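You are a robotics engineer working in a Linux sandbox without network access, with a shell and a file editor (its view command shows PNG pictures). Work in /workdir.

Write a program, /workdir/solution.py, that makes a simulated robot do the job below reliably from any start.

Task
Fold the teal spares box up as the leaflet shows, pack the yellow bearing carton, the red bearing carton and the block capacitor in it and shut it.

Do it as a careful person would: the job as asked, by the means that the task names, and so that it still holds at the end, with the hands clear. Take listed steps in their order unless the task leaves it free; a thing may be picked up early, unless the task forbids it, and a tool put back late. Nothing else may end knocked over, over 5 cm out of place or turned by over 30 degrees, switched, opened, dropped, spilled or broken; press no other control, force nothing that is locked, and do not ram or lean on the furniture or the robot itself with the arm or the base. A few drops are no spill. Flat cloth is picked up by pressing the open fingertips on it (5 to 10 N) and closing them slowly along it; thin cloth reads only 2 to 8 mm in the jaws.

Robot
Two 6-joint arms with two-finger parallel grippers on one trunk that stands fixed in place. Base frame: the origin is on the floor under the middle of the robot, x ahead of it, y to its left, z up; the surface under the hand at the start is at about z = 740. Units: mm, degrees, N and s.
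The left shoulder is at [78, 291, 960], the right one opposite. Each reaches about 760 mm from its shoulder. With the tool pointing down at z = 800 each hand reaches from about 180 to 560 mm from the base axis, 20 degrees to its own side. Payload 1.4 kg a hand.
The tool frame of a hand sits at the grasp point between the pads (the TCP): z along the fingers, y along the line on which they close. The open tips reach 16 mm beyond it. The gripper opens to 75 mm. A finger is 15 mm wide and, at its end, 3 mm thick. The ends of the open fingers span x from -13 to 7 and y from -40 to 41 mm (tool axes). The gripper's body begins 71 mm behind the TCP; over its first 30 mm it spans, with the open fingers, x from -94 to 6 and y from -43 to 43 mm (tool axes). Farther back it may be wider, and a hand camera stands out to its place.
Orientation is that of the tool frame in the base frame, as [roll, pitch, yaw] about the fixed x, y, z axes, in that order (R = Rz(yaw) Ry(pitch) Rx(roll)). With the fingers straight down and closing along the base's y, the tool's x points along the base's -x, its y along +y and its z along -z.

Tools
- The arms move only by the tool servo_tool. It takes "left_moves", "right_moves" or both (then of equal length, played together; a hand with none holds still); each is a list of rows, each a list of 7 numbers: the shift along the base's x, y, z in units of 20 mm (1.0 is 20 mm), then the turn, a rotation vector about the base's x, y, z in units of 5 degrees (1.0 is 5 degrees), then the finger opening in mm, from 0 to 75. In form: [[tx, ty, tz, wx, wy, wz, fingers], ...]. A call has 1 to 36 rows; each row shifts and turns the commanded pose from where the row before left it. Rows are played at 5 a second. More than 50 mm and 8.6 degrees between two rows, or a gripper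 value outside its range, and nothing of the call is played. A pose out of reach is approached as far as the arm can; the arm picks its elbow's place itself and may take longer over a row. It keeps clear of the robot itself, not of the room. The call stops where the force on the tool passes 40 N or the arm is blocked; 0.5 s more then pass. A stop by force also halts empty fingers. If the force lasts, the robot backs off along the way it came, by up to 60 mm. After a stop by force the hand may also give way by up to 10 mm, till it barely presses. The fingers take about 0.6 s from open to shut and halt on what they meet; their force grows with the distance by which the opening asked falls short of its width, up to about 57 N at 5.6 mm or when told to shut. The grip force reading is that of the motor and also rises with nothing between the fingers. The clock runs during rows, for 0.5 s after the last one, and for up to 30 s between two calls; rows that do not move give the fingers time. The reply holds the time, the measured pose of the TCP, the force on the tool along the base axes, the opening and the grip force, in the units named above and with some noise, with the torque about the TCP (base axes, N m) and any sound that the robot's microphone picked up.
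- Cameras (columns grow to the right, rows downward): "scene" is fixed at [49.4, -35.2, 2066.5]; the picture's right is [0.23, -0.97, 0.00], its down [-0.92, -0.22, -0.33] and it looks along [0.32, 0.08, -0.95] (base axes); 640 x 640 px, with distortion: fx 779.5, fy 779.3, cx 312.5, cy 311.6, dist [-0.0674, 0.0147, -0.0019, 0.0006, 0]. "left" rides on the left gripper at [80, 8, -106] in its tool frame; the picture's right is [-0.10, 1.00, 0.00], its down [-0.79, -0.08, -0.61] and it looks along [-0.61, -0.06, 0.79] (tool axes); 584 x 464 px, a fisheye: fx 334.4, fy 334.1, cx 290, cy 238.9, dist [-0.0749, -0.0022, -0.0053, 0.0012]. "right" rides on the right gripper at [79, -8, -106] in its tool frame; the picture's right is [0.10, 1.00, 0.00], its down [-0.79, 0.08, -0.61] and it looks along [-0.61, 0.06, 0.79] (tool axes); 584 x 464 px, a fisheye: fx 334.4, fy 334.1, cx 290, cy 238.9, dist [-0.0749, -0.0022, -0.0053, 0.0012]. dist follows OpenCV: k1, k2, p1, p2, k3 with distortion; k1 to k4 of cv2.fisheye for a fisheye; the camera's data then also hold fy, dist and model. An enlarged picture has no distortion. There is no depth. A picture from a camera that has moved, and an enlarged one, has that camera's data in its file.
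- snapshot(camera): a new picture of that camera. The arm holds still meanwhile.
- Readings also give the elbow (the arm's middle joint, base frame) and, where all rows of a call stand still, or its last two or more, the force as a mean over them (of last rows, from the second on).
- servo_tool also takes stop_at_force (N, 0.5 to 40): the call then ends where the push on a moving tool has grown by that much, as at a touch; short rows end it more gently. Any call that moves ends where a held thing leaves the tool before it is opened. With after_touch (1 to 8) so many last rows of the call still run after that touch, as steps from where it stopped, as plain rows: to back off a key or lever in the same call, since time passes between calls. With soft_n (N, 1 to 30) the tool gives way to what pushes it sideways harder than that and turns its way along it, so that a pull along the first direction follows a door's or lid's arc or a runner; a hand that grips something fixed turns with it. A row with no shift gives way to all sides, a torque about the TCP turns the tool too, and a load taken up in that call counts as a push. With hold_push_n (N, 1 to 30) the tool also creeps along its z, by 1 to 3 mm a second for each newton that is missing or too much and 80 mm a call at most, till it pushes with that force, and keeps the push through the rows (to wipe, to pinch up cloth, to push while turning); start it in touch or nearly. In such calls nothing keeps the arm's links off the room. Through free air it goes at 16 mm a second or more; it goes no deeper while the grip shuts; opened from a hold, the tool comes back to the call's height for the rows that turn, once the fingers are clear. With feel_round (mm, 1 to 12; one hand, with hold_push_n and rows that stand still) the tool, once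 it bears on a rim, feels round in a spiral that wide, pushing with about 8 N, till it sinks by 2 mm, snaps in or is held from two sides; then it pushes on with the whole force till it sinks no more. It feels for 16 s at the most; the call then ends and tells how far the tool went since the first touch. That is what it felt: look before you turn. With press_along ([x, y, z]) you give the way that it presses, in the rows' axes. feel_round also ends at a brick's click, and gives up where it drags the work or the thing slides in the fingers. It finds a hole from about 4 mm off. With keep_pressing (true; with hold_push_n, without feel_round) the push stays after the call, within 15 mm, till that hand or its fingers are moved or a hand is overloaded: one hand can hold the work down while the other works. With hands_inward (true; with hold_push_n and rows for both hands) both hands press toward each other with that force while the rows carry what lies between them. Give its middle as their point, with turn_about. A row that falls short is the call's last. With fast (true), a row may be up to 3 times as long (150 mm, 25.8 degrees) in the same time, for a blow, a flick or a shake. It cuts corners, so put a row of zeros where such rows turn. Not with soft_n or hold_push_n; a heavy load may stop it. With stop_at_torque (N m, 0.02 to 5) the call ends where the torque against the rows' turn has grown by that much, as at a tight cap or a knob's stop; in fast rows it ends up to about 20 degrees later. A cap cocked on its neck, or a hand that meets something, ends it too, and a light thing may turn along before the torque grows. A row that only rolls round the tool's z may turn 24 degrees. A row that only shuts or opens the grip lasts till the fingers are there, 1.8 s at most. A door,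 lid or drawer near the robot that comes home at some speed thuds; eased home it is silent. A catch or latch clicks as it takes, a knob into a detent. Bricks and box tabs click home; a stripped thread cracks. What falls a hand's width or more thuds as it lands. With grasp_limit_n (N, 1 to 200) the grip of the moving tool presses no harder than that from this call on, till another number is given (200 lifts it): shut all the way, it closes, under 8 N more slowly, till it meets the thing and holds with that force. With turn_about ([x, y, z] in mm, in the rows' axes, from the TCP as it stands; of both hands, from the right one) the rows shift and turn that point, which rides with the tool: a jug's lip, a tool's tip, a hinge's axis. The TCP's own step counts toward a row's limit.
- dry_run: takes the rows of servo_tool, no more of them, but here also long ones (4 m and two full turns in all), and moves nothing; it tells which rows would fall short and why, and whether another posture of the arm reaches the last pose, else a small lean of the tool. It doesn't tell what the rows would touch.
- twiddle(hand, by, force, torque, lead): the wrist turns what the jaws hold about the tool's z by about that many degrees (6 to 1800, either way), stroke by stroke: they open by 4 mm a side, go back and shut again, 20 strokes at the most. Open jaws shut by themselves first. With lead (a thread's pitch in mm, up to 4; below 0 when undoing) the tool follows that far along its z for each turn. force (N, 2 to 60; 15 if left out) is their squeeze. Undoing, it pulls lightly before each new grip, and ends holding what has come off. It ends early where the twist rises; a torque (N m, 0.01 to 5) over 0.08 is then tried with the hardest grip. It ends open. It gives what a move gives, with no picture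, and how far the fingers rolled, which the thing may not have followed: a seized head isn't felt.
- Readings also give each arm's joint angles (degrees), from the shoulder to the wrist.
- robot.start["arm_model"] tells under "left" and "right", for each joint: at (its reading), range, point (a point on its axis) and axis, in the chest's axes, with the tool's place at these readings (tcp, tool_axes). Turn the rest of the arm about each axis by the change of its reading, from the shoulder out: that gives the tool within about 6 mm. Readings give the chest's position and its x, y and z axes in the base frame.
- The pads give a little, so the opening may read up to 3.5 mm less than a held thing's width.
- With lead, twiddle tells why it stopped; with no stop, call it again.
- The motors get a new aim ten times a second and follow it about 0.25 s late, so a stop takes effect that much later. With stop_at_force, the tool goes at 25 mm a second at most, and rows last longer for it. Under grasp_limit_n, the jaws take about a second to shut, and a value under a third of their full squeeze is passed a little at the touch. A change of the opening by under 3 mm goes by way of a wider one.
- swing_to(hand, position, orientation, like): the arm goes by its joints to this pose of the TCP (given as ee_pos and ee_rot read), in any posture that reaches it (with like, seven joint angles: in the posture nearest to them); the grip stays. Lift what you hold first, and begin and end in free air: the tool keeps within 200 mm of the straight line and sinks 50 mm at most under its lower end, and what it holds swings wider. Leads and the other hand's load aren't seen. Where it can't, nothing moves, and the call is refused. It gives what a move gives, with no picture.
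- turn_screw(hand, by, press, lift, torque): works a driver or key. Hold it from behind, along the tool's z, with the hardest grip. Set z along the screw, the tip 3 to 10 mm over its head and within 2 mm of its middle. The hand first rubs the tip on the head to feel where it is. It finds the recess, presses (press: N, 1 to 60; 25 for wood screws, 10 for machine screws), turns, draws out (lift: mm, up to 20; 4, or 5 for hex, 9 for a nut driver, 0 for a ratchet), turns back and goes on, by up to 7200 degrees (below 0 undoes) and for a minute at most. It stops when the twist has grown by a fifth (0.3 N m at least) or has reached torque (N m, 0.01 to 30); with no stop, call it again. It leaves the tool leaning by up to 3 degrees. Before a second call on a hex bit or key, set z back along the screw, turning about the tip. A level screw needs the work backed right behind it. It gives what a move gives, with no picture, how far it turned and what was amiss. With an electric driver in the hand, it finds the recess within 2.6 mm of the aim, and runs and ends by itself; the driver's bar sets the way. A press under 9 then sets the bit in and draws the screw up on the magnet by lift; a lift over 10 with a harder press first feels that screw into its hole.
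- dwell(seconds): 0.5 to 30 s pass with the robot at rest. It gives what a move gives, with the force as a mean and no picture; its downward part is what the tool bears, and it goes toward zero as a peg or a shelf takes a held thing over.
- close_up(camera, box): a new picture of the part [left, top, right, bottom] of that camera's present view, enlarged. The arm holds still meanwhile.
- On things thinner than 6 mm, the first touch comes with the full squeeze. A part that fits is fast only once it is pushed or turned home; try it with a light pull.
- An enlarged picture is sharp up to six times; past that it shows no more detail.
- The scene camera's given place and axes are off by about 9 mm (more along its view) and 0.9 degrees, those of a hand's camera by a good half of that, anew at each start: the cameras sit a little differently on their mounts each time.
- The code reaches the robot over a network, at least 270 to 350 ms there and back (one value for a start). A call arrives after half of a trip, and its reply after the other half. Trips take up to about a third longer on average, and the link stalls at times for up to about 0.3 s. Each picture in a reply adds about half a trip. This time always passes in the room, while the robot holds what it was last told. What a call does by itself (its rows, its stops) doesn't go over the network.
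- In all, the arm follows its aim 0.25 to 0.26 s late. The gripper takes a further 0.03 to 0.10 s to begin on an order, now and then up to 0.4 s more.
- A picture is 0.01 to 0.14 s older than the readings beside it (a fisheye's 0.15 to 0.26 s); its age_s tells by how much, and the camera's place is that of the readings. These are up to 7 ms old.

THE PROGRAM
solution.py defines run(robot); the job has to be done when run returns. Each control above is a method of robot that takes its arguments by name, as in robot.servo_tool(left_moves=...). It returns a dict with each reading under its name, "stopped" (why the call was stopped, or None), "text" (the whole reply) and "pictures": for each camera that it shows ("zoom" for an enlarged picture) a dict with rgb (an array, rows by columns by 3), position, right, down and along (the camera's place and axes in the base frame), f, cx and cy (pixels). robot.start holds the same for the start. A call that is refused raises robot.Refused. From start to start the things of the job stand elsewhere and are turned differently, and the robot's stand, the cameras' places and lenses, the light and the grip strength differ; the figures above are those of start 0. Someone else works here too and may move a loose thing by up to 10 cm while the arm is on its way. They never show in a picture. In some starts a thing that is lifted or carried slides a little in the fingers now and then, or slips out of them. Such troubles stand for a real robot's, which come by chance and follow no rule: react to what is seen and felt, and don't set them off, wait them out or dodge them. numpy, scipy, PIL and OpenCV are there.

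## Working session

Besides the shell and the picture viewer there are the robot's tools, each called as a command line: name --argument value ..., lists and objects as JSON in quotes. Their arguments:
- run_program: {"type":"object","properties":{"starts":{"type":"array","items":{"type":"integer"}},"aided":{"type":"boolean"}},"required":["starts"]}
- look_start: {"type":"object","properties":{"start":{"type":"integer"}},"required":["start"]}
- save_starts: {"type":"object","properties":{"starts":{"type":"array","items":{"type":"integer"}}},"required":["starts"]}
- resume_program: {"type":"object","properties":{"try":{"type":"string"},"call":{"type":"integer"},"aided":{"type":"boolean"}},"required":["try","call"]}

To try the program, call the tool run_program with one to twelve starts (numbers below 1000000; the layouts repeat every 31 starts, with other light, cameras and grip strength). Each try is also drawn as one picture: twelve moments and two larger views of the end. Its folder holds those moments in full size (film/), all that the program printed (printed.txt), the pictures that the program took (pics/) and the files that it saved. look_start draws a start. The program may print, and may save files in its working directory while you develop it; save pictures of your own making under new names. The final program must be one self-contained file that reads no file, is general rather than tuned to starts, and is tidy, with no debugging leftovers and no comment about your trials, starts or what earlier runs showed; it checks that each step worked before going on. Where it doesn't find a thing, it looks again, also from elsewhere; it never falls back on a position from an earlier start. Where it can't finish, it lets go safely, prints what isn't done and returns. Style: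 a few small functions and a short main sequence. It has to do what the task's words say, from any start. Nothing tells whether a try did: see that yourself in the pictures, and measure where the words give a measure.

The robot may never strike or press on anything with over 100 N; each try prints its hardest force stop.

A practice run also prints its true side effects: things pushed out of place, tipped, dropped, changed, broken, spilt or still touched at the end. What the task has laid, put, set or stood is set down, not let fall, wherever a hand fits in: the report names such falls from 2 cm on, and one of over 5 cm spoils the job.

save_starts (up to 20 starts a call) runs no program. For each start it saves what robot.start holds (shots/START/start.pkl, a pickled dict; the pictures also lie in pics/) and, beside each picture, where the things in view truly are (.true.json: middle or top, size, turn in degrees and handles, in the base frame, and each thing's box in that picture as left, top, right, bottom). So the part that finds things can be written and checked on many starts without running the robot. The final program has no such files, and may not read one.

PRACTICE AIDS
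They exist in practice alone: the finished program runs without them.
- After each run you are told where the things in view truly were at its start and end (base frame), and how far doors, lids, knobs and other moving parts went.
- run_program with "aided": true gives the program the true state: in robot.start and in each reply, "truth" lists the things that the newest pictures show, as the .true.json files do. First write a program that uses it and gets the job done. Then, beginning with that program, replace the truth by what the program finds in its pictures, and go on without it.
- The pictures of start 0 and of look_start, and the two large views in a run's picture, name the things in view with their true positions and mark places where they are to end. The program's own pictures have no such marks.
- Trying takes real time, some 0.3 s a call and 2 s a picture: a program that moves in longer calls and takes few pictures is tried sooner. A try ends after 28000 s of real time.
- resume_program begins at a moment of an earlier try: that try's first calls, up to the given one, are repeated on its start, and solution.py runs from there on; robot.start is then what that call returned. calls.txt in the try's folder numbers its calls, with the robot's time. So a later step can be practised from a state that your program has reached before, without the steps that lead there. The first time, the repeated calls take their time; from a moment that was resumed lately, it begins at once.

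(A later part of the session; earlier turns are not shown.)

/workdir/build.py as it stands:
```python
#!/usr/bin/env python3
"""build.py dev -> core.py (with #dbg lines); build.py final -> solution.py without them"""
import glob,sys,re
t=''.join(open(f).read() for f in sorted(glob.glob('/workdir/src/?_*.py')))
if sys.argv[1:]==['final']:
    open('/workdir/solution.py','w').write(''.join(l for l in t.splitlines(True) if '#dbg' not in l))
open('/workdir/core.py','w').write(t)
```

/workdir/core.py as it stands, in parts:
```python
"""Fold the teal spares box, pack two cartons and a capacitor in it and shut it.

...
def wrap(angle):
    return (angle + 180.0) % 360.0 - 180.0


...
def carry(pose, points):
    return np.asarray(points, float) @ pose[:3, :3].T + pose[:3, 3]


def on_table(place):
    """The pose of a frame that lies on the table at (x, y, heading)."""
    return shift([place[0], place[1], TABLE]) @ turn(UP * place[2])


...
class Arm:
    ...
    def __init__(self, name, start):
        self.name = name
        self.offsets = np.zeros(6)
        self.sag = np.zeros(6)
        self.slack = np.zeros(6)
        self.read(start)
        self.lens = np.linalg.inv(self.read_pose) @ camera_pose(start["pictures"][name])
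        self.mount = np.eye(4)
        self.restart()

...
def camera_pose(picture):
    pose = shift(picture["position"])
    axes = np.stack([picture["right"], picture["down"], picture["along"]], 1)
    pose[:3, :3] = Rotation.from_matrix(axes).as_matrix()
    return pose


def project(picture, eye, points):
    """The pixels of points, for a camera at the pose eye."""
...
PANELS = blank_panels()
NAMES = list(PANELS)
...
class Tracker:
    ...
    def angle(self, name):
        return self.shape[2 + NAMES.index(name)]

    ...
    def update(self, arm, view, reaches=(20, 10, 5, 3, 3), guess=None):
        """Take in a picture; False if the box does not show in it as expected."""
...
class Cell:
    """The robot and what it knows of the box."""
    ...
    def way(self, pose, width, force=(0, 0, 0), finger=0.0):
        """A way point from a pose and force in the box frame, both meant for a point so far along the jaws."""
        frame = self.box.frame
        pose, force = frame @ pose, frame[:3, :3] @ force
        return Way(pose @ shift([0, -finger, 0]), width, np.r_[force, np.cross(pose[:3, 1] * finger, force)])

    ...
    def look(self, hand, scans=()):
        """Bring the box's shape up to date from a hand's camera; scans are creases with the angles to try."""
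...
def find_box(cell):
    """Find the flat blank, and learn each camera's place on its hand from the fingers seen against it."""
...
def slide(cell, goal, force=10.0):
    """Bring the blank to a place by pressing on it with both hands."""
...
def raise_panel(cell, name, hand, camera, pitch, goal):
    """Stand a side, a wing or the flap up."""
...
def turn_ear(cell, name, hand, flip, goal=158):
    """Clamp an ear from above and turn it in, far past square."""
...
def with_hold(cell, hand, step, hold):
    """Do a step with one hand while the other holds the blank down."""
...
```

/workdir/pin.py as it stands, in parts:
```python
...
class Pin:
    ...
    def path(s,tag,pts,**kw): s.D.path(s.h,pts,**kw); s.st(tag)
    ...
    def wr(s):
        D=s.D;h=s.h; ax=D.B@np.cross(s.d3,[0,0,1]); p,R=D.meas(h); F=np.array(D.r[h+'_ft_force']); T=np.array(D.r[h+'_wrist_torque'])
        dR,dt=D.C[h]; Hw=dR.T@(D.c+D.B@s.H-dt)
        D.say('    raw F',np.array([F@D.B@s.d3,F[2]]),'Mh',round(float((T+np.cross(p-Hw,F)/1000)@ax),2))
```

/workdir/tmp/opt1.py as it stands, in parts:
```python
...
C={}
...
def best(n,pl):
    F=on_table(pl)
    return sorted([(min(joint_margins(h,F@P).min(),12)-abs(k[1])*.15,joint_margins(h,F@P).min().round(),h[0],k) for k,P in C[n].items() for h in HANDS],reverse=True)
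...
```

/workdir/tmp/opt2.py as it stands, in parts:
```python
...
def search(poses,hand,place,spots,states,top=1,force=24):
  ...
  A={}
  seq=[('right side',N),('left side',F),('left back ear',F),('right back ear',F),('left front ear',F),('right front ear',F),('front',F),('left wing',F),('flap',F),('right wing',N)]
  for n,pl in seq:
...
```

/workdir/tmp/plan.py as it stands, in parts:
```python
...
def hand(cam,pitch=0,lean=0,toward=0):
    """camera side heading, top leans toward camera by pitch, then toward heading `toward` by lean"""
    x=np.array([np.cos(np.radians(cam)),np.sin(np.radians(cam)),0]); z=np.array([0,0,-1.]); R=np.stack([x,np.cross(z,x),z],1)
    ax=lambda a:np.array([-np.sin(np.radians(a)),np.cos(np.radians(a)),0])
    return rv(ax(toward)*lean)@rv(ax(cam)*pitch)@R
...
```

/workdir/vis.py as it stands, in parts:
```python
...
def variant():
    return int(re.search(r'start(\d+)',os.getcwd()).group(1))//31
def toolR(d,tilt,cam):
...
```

```bash
cd /workdir; cat > tmp/opt3.py <<'E'
from opt2 import *
A={n:88 for n in NAMES if 'side' in n or 'ear' in n}; A.update({'front wall':90,'wall top':90,'inner wall':90})
n='right wing'; s=-1
for pl in[(410,90,-90),(410,40,-90),(410,140,-90),(400,60,-75),(380,40,-60),(440,60,-105),(410,0,-90)]:
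    spots=[(u,-s*v) for u in(145,170,200,230) for v in(10,35)]; st=[dict(A,**{n:a}) for a in(60,120,175)]
    print(pl,carry(on_table(pl),(200,-118,0))); seen=set()
    for sc,m,h,k in best(n,pl):
        if m<3 or (h,k[0]) in seen: continue
        seen.add((h,k[0])); hand='left' if h=='l' else 'right'
        print('   ',hand,k,m,search(C[n][k][::2],hand,pl,spots,st),flush=True)
E
cd tmp; time python3 opt3.py | sed 's/np.float64//g'
```

```text
(410, 90, -90) [ 292. -110.  740.]
    right (90, 0) 30.0 [((31.8), 6, 19, 20, ((145, 35), -120, 0, 24, -180))]
    left (-90, 15) 11.0 [((49.3), 31, 87, 9, ((230, 35), -60, 0, 32, 30))]
(410, 40, -90) [ 292. -160.  740.]
    right (90, 0) 28.0 [((16.6), -3, 37, 11, ((230, 35), -30, 0, 32, -180))]
    right (-90, -15) 10.0 [((45.8), 27, 15, 45, ((145, 35), -90, 0, 32, -150))]
(410, 140, -90) [292. -60. 740.]
    right (90, 0) 25.0 [((31.8), 6, 19, 35, ((145, 35), -120, 0, 24, -180))]
    left (-90, 8) 18.0 [((41.0), 17, 90, 19, ((230, 35), -180, 0, 32, 30))]
(400, 60, -75) [ 338. -164.  740.]
    right (90, 0) 25.0 [((30.2), 6, 19, 13, ((145, 35), -120, 0, 24, -180))]
    right (-90, 0) 24.0 [((42.3), 18, 19, 13, ((145, 35), -120, 0, 24, -180))]
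(380, 40, -60) [ 378. -192.  740.]
    right (90, 0) 22.0 [((38.8), 30, 12, 9, ((145, 35), -120, 0, 32, 150))]
    right (-90, 0) 20.0 [((43.9), 18, 19, 23, ((145, 35), -120, 0, 24, -180))]
(440, 60, -105) [ 274. -103.  740.]
    right (90, 0) 36.0 [((14.8), -3, 37, 9, ((230, 35), -30, 0, 32, -180))]
(410, 0, -90) [ 292. -200.  740.]
    right (90, 0) 21.0 [((4.6), -15, 15, 32, ((145, 35), -90, 0, 32, -150))]
    right (-90, 0) 11.0 [((21.9), 6, 15, 12, ((145, 10), -120, 0, 32, -180))]
real	0m47.912s
user	0m47.536s
sys	0m0.299s
```

```bash
cd /workdir; cat > spy.py <<'E'
"""dev harness: logs, checkpoints"""
import sys,os,re,pickle,time,copy; sys.path.insert(0,'/workdir')
import numpy as np
from core import *
import core
np.set_printoptions(precision=1,suppress=True,linewidth=220)
def start_no(): return int(re.search(r'start(\d+)',os.getcwd()).group(1))
def short(n): return ''.join(w[0] for w in n.split()) if ' ' in n else n
def f(a,p=1): return '['+' '.join(f'{x:.{p}f}' for x in a)+']'
class Spy:
    def __init__(s,robot,n=0):
        s.r=robot; s.start=robot.start; s.n=n; s.out=open('out.txt','w'); s.last=robot.start; s.looks=[]; s.moves=[]; s.truth={}; s.t=0; s.cell=None
    def __getattr__(s,k):
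        fn=getattr(s.r,k)
        def call(**kw):
            r=fn(**kw); s.n+=1; s.last=r; s.t=r.get('time',s.t)
            for t in r.get('truth',[]): s.truth[t['name']+str(t.get('size',[''])[0] if 'carton' in t['name'] else '')]=t
            return r
        return call
    def ang(s):
        o=''
        for t in s.last.get('truth',[]):
            if t['name']=='teal spares box': o=f"box({t['centre'][0]:.0f},{t['centre'][1]:.0f},{t['centre'][2]-741:.0f},{wrap(t['yaw']+90):.0f},t{t['tilt']}) "+o
            if 'now' in t and abs(t['now'])>1.5: o+=f"{short(t['name'][16:])}={t['now']:.0f} "
        return o
    def say(s,*a): print(f'{s.n} {s.t:.0f}s',*[f(x) if isinstance(x,np.ndarray) else f'{x:.1f}' if isinstance(x,float) else x for x in a],file=s.out,flush=True)
    def played(s,cell,routes,done):
        o=''; B=np.linalg.inv(cell.box.frame)
        for h in routes:
            a=cell.arms[h]; p=(B@a.pose)[:3,3]; o+=f" {h[0]}{f(p,0)}"+(f" e{f(p-(B@a.way.pose)[:3,3],0)}" if done else '')+f" w{a.width:.0f}"+(f" F{f(B[:3,:3]@a.way.push[:3],0)}" if a.way.push.any() else '')
            if done: s.moves.append((s.n,h,a.joints,a.wanted,a.slack.copy(),a.sag.copy(),a.way.push,a.adrift,s.last[h+'_ft_force']))
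        snd=[l for l in s.last['text'].splitlines() if re.search('sound|click|thud|short|heard',l,re.I)]
        s.say('  .'+o,s.ang(),(s.last['stopped'] or '')[:150],' '.join(snd)[:200])
    def looking(s,cell,hand,view):
        a=cell.arms[hand]; s.looks.append(dict(n=s.n,hand=hand,state=cell.box.state.copy(),cover=cell.box.cover.copy(),mount=a.mount,lens=a.lens,truth=copy.deepcopy(s.truth)))
    def looked(s,cell,hand,view,tag):
        b=cell.box; s.say('look',hand[0],tag,b.last[0],b.last[1],f(b.shape[:3]),'off',f(cell.arms[hand].offsets),' '.join(f'{short(n)}={b.angle(n):.0f}' for n in NAMES[1:] if abs(b.angle(n))>2))
    def film(s,r=190,p=(0,0,20)):
        sc=s.scene; q=carry(s.cell.box.frame,p); c=project(sc,camera_pose(sc),q); k=r*sc['f']/np.linalg.norm(q-sc['position'])
        s.close_up(camera='scene',box=[int(x) for x in np.clip([c[0]-k,c[1]-k,c[0]+k,c[1]+k],0,639)]); s.say('film')
    def check(s,name):
        c=s.cell; r=c.robot; c.robot=None; pickle.dump((s.n,c,s.scene),open(f'ck_{name}.pkl','wb')); c.robot=r; s.say('=====',name); s.dump()
    def dump(s): pickle.dump((s.looks,s.moves),open('log.pkl','wb'))
def begin(robot,ck=None):
    s=Spy(robot)
    if ck:
        s.n,cell,s.scene=pickle.load(open(ck,'rb')); cell.robot=s; b=cell.box; b.shape=b.state[12:]
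        for i,a in enumerate(cell.arms.values()): a.offsets=b.state[6*i:6*i+6]
    else: cell=Cell(s); s.scene={k:v for k,v in robot.start['pictures']['scene'].items() if k!='rgb'}
    s.cell=cell
    return s,cell
def steps(s,seq,after=None):
    import traceback
    names=[n for n,_ in seq]
    try:
        for n,fn in seq[names.index(after)+1 if after else 0:]: fn(); s.check(n)
    except Exception: s.say('EXC',traceback.format_exc()[-700:])
    s.dump()
E
cat > solution.py <<'E'
import sys; sys.path.insert(0,'/workdir')
from spy import *
def run(robot):
    s,c=begin(robot); V=start_no()//31
    def op(hand,step,hold,scan=()):
        def go():
            with_hold(c,hand,step(),hold); c.look(hand,scan)
        return go
    R=np.arange(0,125,3.)
    def panel(n,h,k,p,g,hold): return (n.replace(' ','_'),op(h,lambda:raise_panel(c,n,h,PANELS[n].out+k,p,g),hold,[(n,R)]))
    def ear(n,h,fl,hold): return (n.replace(' ','_'),op(h,lambda:turn_ear(c,n,h,fl),hold))
    g=150
    steps(s,[('find',lambda:find_box(c)),('N',lambda:slide(c,np.array([410,90,-90.]))),
      panel('right side','right',90,15,g,((-30,20),-120,0,32,150)) if V%2 else panel('right side','left',-90,0,g,((0,20),-150,0,24,30)),
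      ('F',lambda:slide(c,np.array([365,90,-90.]))),
      panel('left side','left',-90,-15,g,((30,-20),-150,0,32,-30)),
      ear('left back ear','right',0,((-150,0),-60,0,0,0)),
      ])
    s.film()
E
```

```text
(no output)
```

run_program --starts '[20,51]' --aided true

```text
start 20: the program ran to its end; ended at 62 s after 32 calls; force stops 1, the hardest at 41 N; side effects: spares box lid is still touched; picture: runs/019_start20/film.png
truly, at the start (base frame, mm): teal spares box middle [403.0, -59.0, 741.0], turned 139.0 degrees; bearing carton middle [419.0, 452.0, 748.0], turned -101.0 degrees; teal spares box inside top [402.0, -60.0, 743.0], turned 139.0 degrees; bearing carton middle [552.0, 269.0, 748.0], turned 132.0 degrees; block capacitor middle [418.0, -336.0, 750.0], turned 151.0 degrees; teal spares box back wall middle [340.0, -131.0, 741.0], turned to -0.0 degrees (shut 90.0, open 0.0); teal spares box right back ear middle [264.0, -65.0, 741.0], turned to 0.0 degrees (shut 90.0, open 0.0); teal spares box right side middle [327.0, 7.0, 741.0], turned to -0.0 degrees (shut 90.0, open 0.0); teal spares box lid middle [281.0, -200.0, 741.0], turned to 0.0 degrees (shut 90.0, open 0.0); teal spares box right lid wing middle [211.0, -143.0, 741.0], turned to 0.0 degrees (shut 90.0, open 0.0); teal spares box left back ear middle [416.0, -197.0, 741.0], turned to 0.0 degrees (shut 90.0, open 0.0); teal spares box left side middle [479.0, -125.0, 741.0], turned to -0.0 degrees (shut 90.0, open 0.0); teal spares box left lid wing middle [347.0, -261.0, 741.0], turned to 0.0 degrees (shut 90.0, open 0.0); teal spares box right front ear middle [391.0, 80.0, 741.0], turned to -0.0 degrees (shut 90.0, open 0.0); teal spares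 box front wall middle [465.0, 13.0, 741.0], turned to -0.0 degrees (shut 90.0, open 0.0); teal spares box lid flap middle [224.0, -265.0, 741.0], turned to 0.0 degrees (shut 90.0, open 0.0)
truly, at the end (base frame, mm): teal spares box middle [417.0, 112.0, 742.0], turned -176.0 degrees; teal spares box inside top [417.0, 110.0, 743.0], turned -176.0 degrees; bearing carton middle [552.0, 269.0, 748.0], turned 132.0 degrees; block capacitor middle [418.0, -336.0, 750.0], turned 151.0 degrees; teal spares box back wall middle [424.0, 16.0, 742.0], turned to -0.2 degrees (shut 90.0, open 0.0); teal spares box lid middle [431.0, -74.0, 741.0], turned to 0.2 degrees (shut 90.0, open 0.0); teal spares box right side middle [317.0, 104.0, 742.0], turned to 0.1 degrees (shut 90.0, open 0.0); teal spares box right back ear middle [324.0, 9.0, 742.0], turned to 0.1 degrees (shut 90.0, open 0.0); teal spares box right lid wing middle [342.0, -84.0, 742.0], turned to 0.8 degrees (shut 90.0, open 0.0); teal spares box left back ear middle [524.0, 25.0, 742.0], turned to 0.2 degrees (shut 90.0, open 0.0); teal spares box left lid wing middle [521.0, -70.0, 742.0], turned to 0.5 degrees (shut 90.0, open 0.0); teal spares box right front ear middle [309.0, 201.0, 742.0], turned to 0.0 degrees (shut 90.0, open 0.0); teal spares box lid flap middle [438.0, -159.0, 742.0], turned to 0.1 degrees (shut 90.0, open 0.0); teal spares box front wall middle [410.0, 207.0, 742.0], turned to 0.0 degrees (shut 90.0, open 0.0); teal spares box left side middle [517.0, 120.0, 742.0], turned to 0.1 degrees (shut 90.0, open 0.0); teal spares box wall top middle [408.0, 235.0, 742.0], turned to -0.1 degrees (shut 90.0, open 0.0)
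truly, parts that move: teal spares box back wall turns from 90 (shut) to 0 (open) degrees: -0 at the start, -0.2 to -0 on the way, -0.2 at the end; teal spares box right back ear turns from 90 (shut) to 0 (open) degrees: 0 at the start, 0 to 0.1 on the way, 0.1 at the end; teal spares box right side turns from 90 (shut) to 0 (open) degrees: -0 at the start, -0 to 0.1 on the way, 0.1 at the end; teal spares box lid turns from 90 (shut) to 0 (open) degrees: 0 at the start, 0 to 0.3 on the way, 0.2 at the end; teal spares box right lid wing turns from 90 (shut) to 0 (open) degrees: 0 at the start, 0 to 0.8 on the way, 0.8 at the end; teal spares box left back ear turns from 90 (shut) to 0 (open) degrees: 0 at the start, 0 to 0.2 on the way, 0.2 at the end; teal spares box left side turns from 90 (shut) to 0 (open) degrees: -0 at the start, -0 to 0.1 on the way, 0.1 at the end; teal spares box left lid wing turns from 90 (shut) to 0 (open) degrees: 0 at the start, 0 to 0.5 on the way, 0.5 at the end

start 51: the program ran to its end; ended at 140 s after 72 calls; force stops 0; side effects: none; picture: runs/019_start51/film.png
truly, at the start (base frame, mm): teal spares box middle [403.0, -59.0, 741.0], turned 139.0 degrees; bearing carton middle [419.0, 452.0, 748.0], turned -101.0 degrees; teal spares box inside top [402.0, -60.0, 743.0], turned 139.0 degrees; bearing carton middle [552.0, 269.0, 748.0], turned 132.0 degrees; block capacitor middle [418.0, -336.0, 750.0], turned 151.0 degrees; teal spares box right back ear middle [264.0, -65.0, 741.0], turned to 0.0 degrees (shut 90.0, open 0.0); teal spares box right lid wing middle [211.0, -143.0, 741.0], turned to 0.0 degrees (shut 90.0, open 0.0); teal spares box back wall middle [340.0, -131.0, 741.0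], turned to -0.0 degrees (shut 90.0, open 0.0); teal spares box lid middle [281.0, -200.0, 741.0], turned to 0.0 degrees (shut 90.0, open 0.0); teal spares box right side middle [327.0, 7.0, 741.0], turned to -0.0 degrees (shut 90.0, open 0.0); teal spares box right front ear middle [391.0, 80.0, 741.0], turned to -0.0 degrees (shut 90.0, open 0.0); teal spares box lid flap middle [224.0, -265.0, 741.0], turned to 0.0 degrees (shut 90.0, open 0.0); teal spares box left back ear middle [416.0, -197.0, 741.0], turned to 0.0 degrees (shut 90.0, open 0.0); teal spares box left lid wing middle [347.0, -261.0, 741.0], turned to 0.0 degrees (shut 90.0, open 0.0); teal spares box left side middle [479.0, -125.0, 741.0], turned to -0.0 degrees (shut 90.0, open 0.0); teal spares box front wall middle [465.0, 13.0, 741.0], turned to -0.0 degrees (shut 90.0, open 0.0)
truly, at the end (base frame, mm): teal spares box middle [356.0, 80.0, 742.0], turned -173.0 degrees; bearing carton middle [419.0, 452.0, 748.0], turned -101.0 degrees; teal spares box inside top [356.0, 78.0, 743.0], turned -173.0 degrees; bearing carton middle [552.0, 269.0, 748.0], turned 132.0 degrees; block capacitor middle [418.0, -336.0, 750.0], turned 151.0 degrees; teal spares box back wall middle [368.0, -15.0, 742.0], turned to 0.1 degrees (shut 90.0, open 0.0); teal spares box left side middle [456.0, 92.0, 742.0], turned to 0.2 degrees (shut 90.0, open 0.0); teal spares box right side middle [256.0, 68.0, 742.0], turned to 0.3 degrees (shut 90.0, open 0.0); teal spares box right back ear middle [268.0, -27.0, 742.0], turned to 0.3 degrees (shut 90.0, open 0.0); teal spares box left front ear middle [444.0, 189.0, 742.0], turned to 0.3 degrees (shut 90.0, open 0.0); teal spares box left back ear middle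 [467.0, -2.0, 742.0], turned to 0.2 degrees (shut 90.0, open 0.0); teal spares box front wall middle [344.0, 175.0, 742.0], turned to 0.4 degrees (shut 90.0, open 0.0); teal spares box lid middle [379.0, -105.0, 742.0], turned to -0.1 degrees (shut 90.0, open 0.0); teal spares box right front ear middle [244.0, 164.0, 742.0], turned to 0.3 degrees (shut 90.0, open 0.0); teal spares box wall top middle [341.0, 202.0, 742.0], turned to -0.0 degrees (shut 90.0, open 0.0); teal spares box right lid wing middle [290.0, -119.0, 742.0], turned to 0.3 degrees (shut 90.0, open 0.0)
truly, parts that move: teal spares box right back ear turns from 90 (shut) to 0 (open) degrees: 0 at the start, 0 to 0.3 on the way, 0.3 at the end; teal spares box right lid wing turns from 90 (shut) to 0 (open) degrees: 0 at the start, 0 to 0.3 on the way, 0.3 at the end; teal spares box back wall turns from 90 (shut) to 0 (open) degrees: -0 at the start, -0.1 to 0.1 on the way, 0.1 at the end; teal spares box lid turns from 90 (shut) to 0 (open) degrees: 0 at the start, -0.1 to 0 on the way, -0.1 at the end; teal spares box right side turns from 90 (shut) to 0 (open) degrees: -0 at the start, -0 to 0.3 on the way, 0.3 at the end; teal spares box right front ear turns from 90 (shut) to 0 (open) degrees: -0 at the start, -0 to 0.3 on the way, 0.3 at the end; teal spares box lid flap turns from 90 (shut) to 0 (open) degrees: 0 at the start, 0 to 0.2 on the way, 0.2 at the end; teal spares box left back ear turns from 90 (shut) to 0 (open) degrees: 0 at the start, 0 to 0.6 on the way, 0.2 at the end
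```

```bash
cd /workdir; cut -c1-230 runs/019_start20/out.txt | head -50; cut -c1-200 runs/019_start51/out.txt | sed -n '22,60p'
```

```text
1 4s   . l[-0 -5 46] e[-0 -5 -9] w75 r[227 104 142] e[6 -0 -3] w75 box(403,-59,0,-131,t0)   
2 4s mount left [0.8 -0.5 1.0] (0, 0)
3 4s look l first 145 0 [407.2 -62.3 -131.2] off [-0.1 0.0 -0.3 -0.9 -0.5 0.1] 
4 9s   . r[-1 -2 52] e[-1 -2 -3] w75 l[-210 -291 152] e[4 -0 7] w75 box(403,-59,0,-131,t0)   
5 9s mount right [-3.3 -1.3 -0.2] (0, 0)
6 9s look r first 107 0 [395.6 -71.4 -134.1] off [-2.8 -0.4 0.8 3.5 -0.6 -1.9] 
6 9s ===== find
7 15s   . l[-148 -45 38] e[2 0 -4] w0 r[95 100 39] e[3 0 -4] w0 box(403,-59,0,-131,t0)   
8 15s look l  79 0 [394.9 -70.9 -133.3] off [-1.8 -0.7 0.7 -1.4 -0.4 0.3] 
9 15s look r  104 0 [393.8 -73.3 -133.1] off [-2.6 -1.0 1.5 3.2 -0.8 -2.6] 
10 19s   . l[-148 -45 13] e[2 0 -1] w0 r[92 99 15] e[0 -1 0] w0 box(403,-59,0,-131,t0)   
11 21s   . l[-149 -46 4] e[1 -1 1] w0 F[0 0 -10] r[92 100 3] e[-0 0 1] w0 F[0 0 -10] box(403,-59,1,-131,t0)   
12 26s   . l[-208 -248 3] e[1 -13 0] w0 F[0 0 -10] r[-145 36 7] e[-14 0 4] w0 F[0 0 -10] box(413,95,1,-89,t0)   
13 28s   . l[-215 -242 55] e[-7 7 12] w0 r[-162 36 58] e[-17 0 16] w0 box(412,95,1,-89,t0)   right hand out of reach, approached as far as the arm can: row 5 (row 5: the arm can't take that pose from this posture; short by 7.0 mm 
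14 28s look l  131 1 [415.8 78.9 -91.7] off [-2.3 0.5 -2.0 -0.1 -0.2 0.4] 
15 33s   . l[-150 42 37] e[0 -3 -6] w0 r[238 -18 11] e[13 -18 -32] w0 box(413,93,1,-89,t0)   
16 33s look l  80 0 [415.5 78.0 -92.2] off [-2.2 0.6 -2.2 -0.0 -0.1 0.5] 
17 33s look r  121 0 [406.9 74.8 -93.1] off [-3.0 -2.4 2.6 2.0 -1.1 -1.7] 
18 37s   . l[-151 44 14] e[-1 -1 -0] w0 r[229 -2 10] e[4 -2 -4] w0 box(413,93,1,-89,t0)   
19 39s   . l[-152 44 4] e[-2 -1 1] w0 F[0 0 -10] r[229 -2 7] e[4 -2 5] w0 F[0 0 -10] box(413,93,1,-89,t0)   
20 41s   . l[-176 38 5] e[-8 -1 2] w0 F[0 0 -10] r[207 19 9] e[-2 5 6] w0 F[0 0 -10] box(417,112,1,-86,t0)   
21 43s   . l[-180 48 56] e[-4 10 13] w0 r[204 24 56] e[-3 5 13] w0 box(417,112,1,-86,t0)   
22 43s look l  93 0 [413.7 95.7 -89.2] off [-2.7 -0.1 -0.8 -0.5 -0.0 0.9] 
22 43s ===== N
23 48s   . l[-16 -72 90] e[-16 20 30] w75 r[84 7 96] e[84 -13 32] w0 box(417,112,1,-86,t0)   left hand out of reach, approached as far as the arm can: row 15 (row 15: the arm would meet the other arm; short by 8.0 mm and 4.0 degre
24 48s look r  108 0 [416.0 97.4 -89.4] off [-2.9 -1.8 3.5 2.0 -0.9 -1.3] 
25 50s   . r[89 -1 88] e[89 -21 76] w0 box(417,112,1,-86,t0)   right hand out of reach, approached as far as the arm can: row 1 (row 1: the arm would meet the other arm; short by 24.0 mm and 7.0 degrees)
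26 53s   . r[127 -19 3] e[127 -39 0] w0 F[0 0 -24] box(417,112,1,-86,t0)   
27 53s look l  152 0 [412.7 98.5 -88.8] off [-2.1 -0.9 0.8 -1.2 -0.2 0.8] 
28 56s   . l[10 -68 67] e[10 24 60] w75 box(417,112,1,-86,t0)   
29 58s   . l[19 -75 59] e[19 17 58] w75 F[0 0 -10] box(417,112,1,-86,t0)   
30 60s   . l[18 -78 60] e[18 11 59] w70 F[0 0 -10] box(417,112,1,-86,t0)   
31 61s   . l[24 -82 69] e[24 5 56] w67 F[0 0 -25] box(417,112,1,-86,t0)  stopped in row 2 (left hand): the force on the tool passed its limit at 41 N (the readings are from after the stop) (hand on the other arm); the comma 
31 61s EXC ^^^^^^^^^^^^^^^^^^^^^^^
  File "/workdir/core.py", line 812, in move
    self.cell.move(self.hand, ways, **how)
    ~~~~~~~~~~~~~~^^^^^^^^^^^^^^^^^^^^^^^^
  File "/workdir/core.py", line 606, in move
    self.play({hand: fine(self.arms[hand].way, ways, step) + ways[-1:] * wait}, grip)
    ~~~~~~~~~^^^^^^^^^^^^^^^^^^^^^^^^^^^^^^^^^^^^^^^^^^^^^^^^^^^^^^^^^^^^^^^^^^^^^^^^
  File "/workdir/core.py", line 602, in play
    raise Trouble("the move was stopped: " + reply["stopped"])
core.Trouble: the move was stopped: stopped in row 2 (left hand): the force on the tool passed its limit at 41 N (the readings are from after the stop) (hand on the other arm); the commanded pose is now the measured one

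32 61s film
21 43s   . l[-184 38 56] e[-4 9 13] w0 r[187 39 60] e[-9 10 17] w0 box(416,107,1,-86,t0)   
22 43s look l  86 0 [413.7 93.6 -89.2] off [-2.4 -0.2 -0.8 -0.3 -0.3 0.2] 
22 43s ===== N
23 49s   . r[-3 -92 65] e[-3 0 5] w75 l[-26 21 65] e[4 1 1] w0 box(416,107,1,-86,t0)   
24 49s look l  137 0 [412.0 93.2 -89.4] off [-2.2 0.0 -0.6 -0.6 -0.5 0.4] 
25 52s   . l[-29 19 12] e[1 -1 1] w0 box(416,107,1,-86,t0)   
26 54s   . l[-30 19 3] e[-0 -1 0] w0 F[0 0 -24] box(416,107,0,-86,t0)   left hand out of reach, approached as far as the arm can: row 7 (row 7: the arm would meet the other arm; short by 15.0 mm and 2
27 54s look r  98 0 [409.2 91.0 -90.2] off [-3.1 -2.0 4.3 1.8 -0.8 -1.8] 
28 56s   . r[6 -91 58] e[6 1 51] w75 box(416,107,0,-86,t0)   right hand out of reach, approached as far as the arm can: row 1 (row 1: the arm would meet the other arm; short by 23.0 mm and 4.0 degrees
29 58s   . r[31 -109 19] e[31 -17 18] w75 F[0 0 -10] box(416,107,0,-86,t0)   
30 60s   . r[22 -101 25] e[22 -12 23] w54 F[0 0 -10] box(416,107,0,-86,t0)   
31 63s   . r[36 -106 10] e[36 -19 -3] w12 F[0 0 -25] box(415,107,0,-86,t0)   
32 65s   . r[1 -83 68] e[1 5 34] w75 box(416,107,0,-86,t0)   right hand out of reach, approached as far as the arm can: row 6 (row 6: the arm would meet the other arm; short by 16.0 mm and 5.0 degrees
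33 66s   . r[2 -92 67] e[2 25 52] w28 box(416,107,0,-86,t0)   right hand out of reach, approached as far as the arm can: row 2 (row 2: the arm would meet the other arm; short by 10.0 mm and 6.0 degree
34 70s   . r[-8 -54 73] e[-8 57 67] w28 F[-0 8 -1] box(416,107,0,-86,t0)   right hand out of reach, approached as far as the arm can: row 10 (row 10: the arm would meet the other arm; short by 17.0 mm
35 71s   . r[-8 -54 73] e[-8 -22 48] w28 F[-0 2 -4] box(416,107,0,-86,t0)   right hand out of reach, approached as far as the arm can: row 1 (row 1: the arm would meet the other arm; short by 9.0 mm a
35 71s swept [-8.5 75.1] 96.7 4.4
36 72s   . r[5 -53 57] e[5 -21 32] w28 F[-0 4 -7] box(416,107,0,-86,t0)   
36 72s swept [-9.5 59.3] 99.6 8.4
37 73s   . r[13 -50 50] e[13 -18 25] w28 F[-0 6 -11] box(416,107,0,-86,t0)   
37 73s swept [-12.6 52.1] 104.2 12.4
38 74s   . r[19 -46 44] e[19 -14 19] w28 F[-0 8 -14] box(416,107,0,-86,t0)   
38 74s swept [-16.8 46.1] 111.2 16.4
39 76s   . r[30 -44 34] e[30 -12 9] w28 F[-0 10 -18] box(416,107,0,-86,t0)   
39 76s swept [-18.3 36.1] 118.8 20.4
40 77s   . r[39 -42 26] e[39 -11 1] w28 F[-0 12 -21] box(416,107,0,-86,t0)   
41 79s   . r[1 -56 71] e[1 29 4] w28 box(416,107,0,-86,t0)   right hand out of reach, approached as far as the arm can: row 5 (row 5: the arm would meet the other arm; short by 12.0 mm and 1.0 degrees
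42 82s   . l[-8 32 122] e[22 12 57] w0 box(416,107,0,-86,t0)   
43 82s look r  111 0 [410.5 92.0 -89.8] off [-2.9 -1.5 3.8 2.1 -0.6 -1.9] 
43 82s ===== right_side
44 89s   . l[-135 47 83] e[15 2 40] w0 r[217 34 32] e[-8 34 -11] w0 box(416,107,0,-86,t0)   
45 89s look l  102 0 [411.8 91.3 -89.9] off [-2.7 -0.0 -0.9 -0.4 -0.3 0.5] 
46 89s look r  151 2 [411.5 89.5 -89.7] off [-3.0 -2.2 4.3 1.7 -0.8 -1.8] 
47 92s   . l[-144 41 33] e[6 -4 18] w0 r[229 22 30] e[4 22 15] w0 box(416,107,0,-86,t0)   
48 94s   . l[-147 30 4] e[3 -15 2] w0 F[0 0 -10] r[233 17 4] e[8 17 1] w0 F[0 0 -10] box(416,107,1,-86,t0)   
49 97s   . l[-144 -15 15] e[7 -14 13] w0 F[0 0 -10] r[237 -36 5] e[12 12 2] w0 F[0 0 -10] box(402,112,1,-85,t0)   
50 99s   . l[-134 -5 78] e[10 10 36] w0 r[240 -6 69] e[3 30 27] w0 box(402,112,1,-85,t0)   
51 99s look l lost 19 76 [365.0 90.0 -90.0] off [-2.8 -0.0 -0.8 -0.5 -0.3 0.5] 
51 99s look l  107 0 [398.3 95.0 -88.2] off [-2.8 -0.0 -0.9 -0.5 -0.2 0.5] 
```

```bash
cd /workdir && ls && wc -l src/*.py spy.py build.py solution.py
```

```text
__pycache__
build.py
core.py
dev.py
kin.py
mont.py
pics
pin.py
runs
shots
solution.py
spy.py
src
start0
tmp
vis.py
  282 src/a_base.py
  265 src/b_box.py
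  231 src/c_cell.py
  193 src/d_fold.py
   58 spy.py
    7 build.py
   19 solution.py
 1055 total
```

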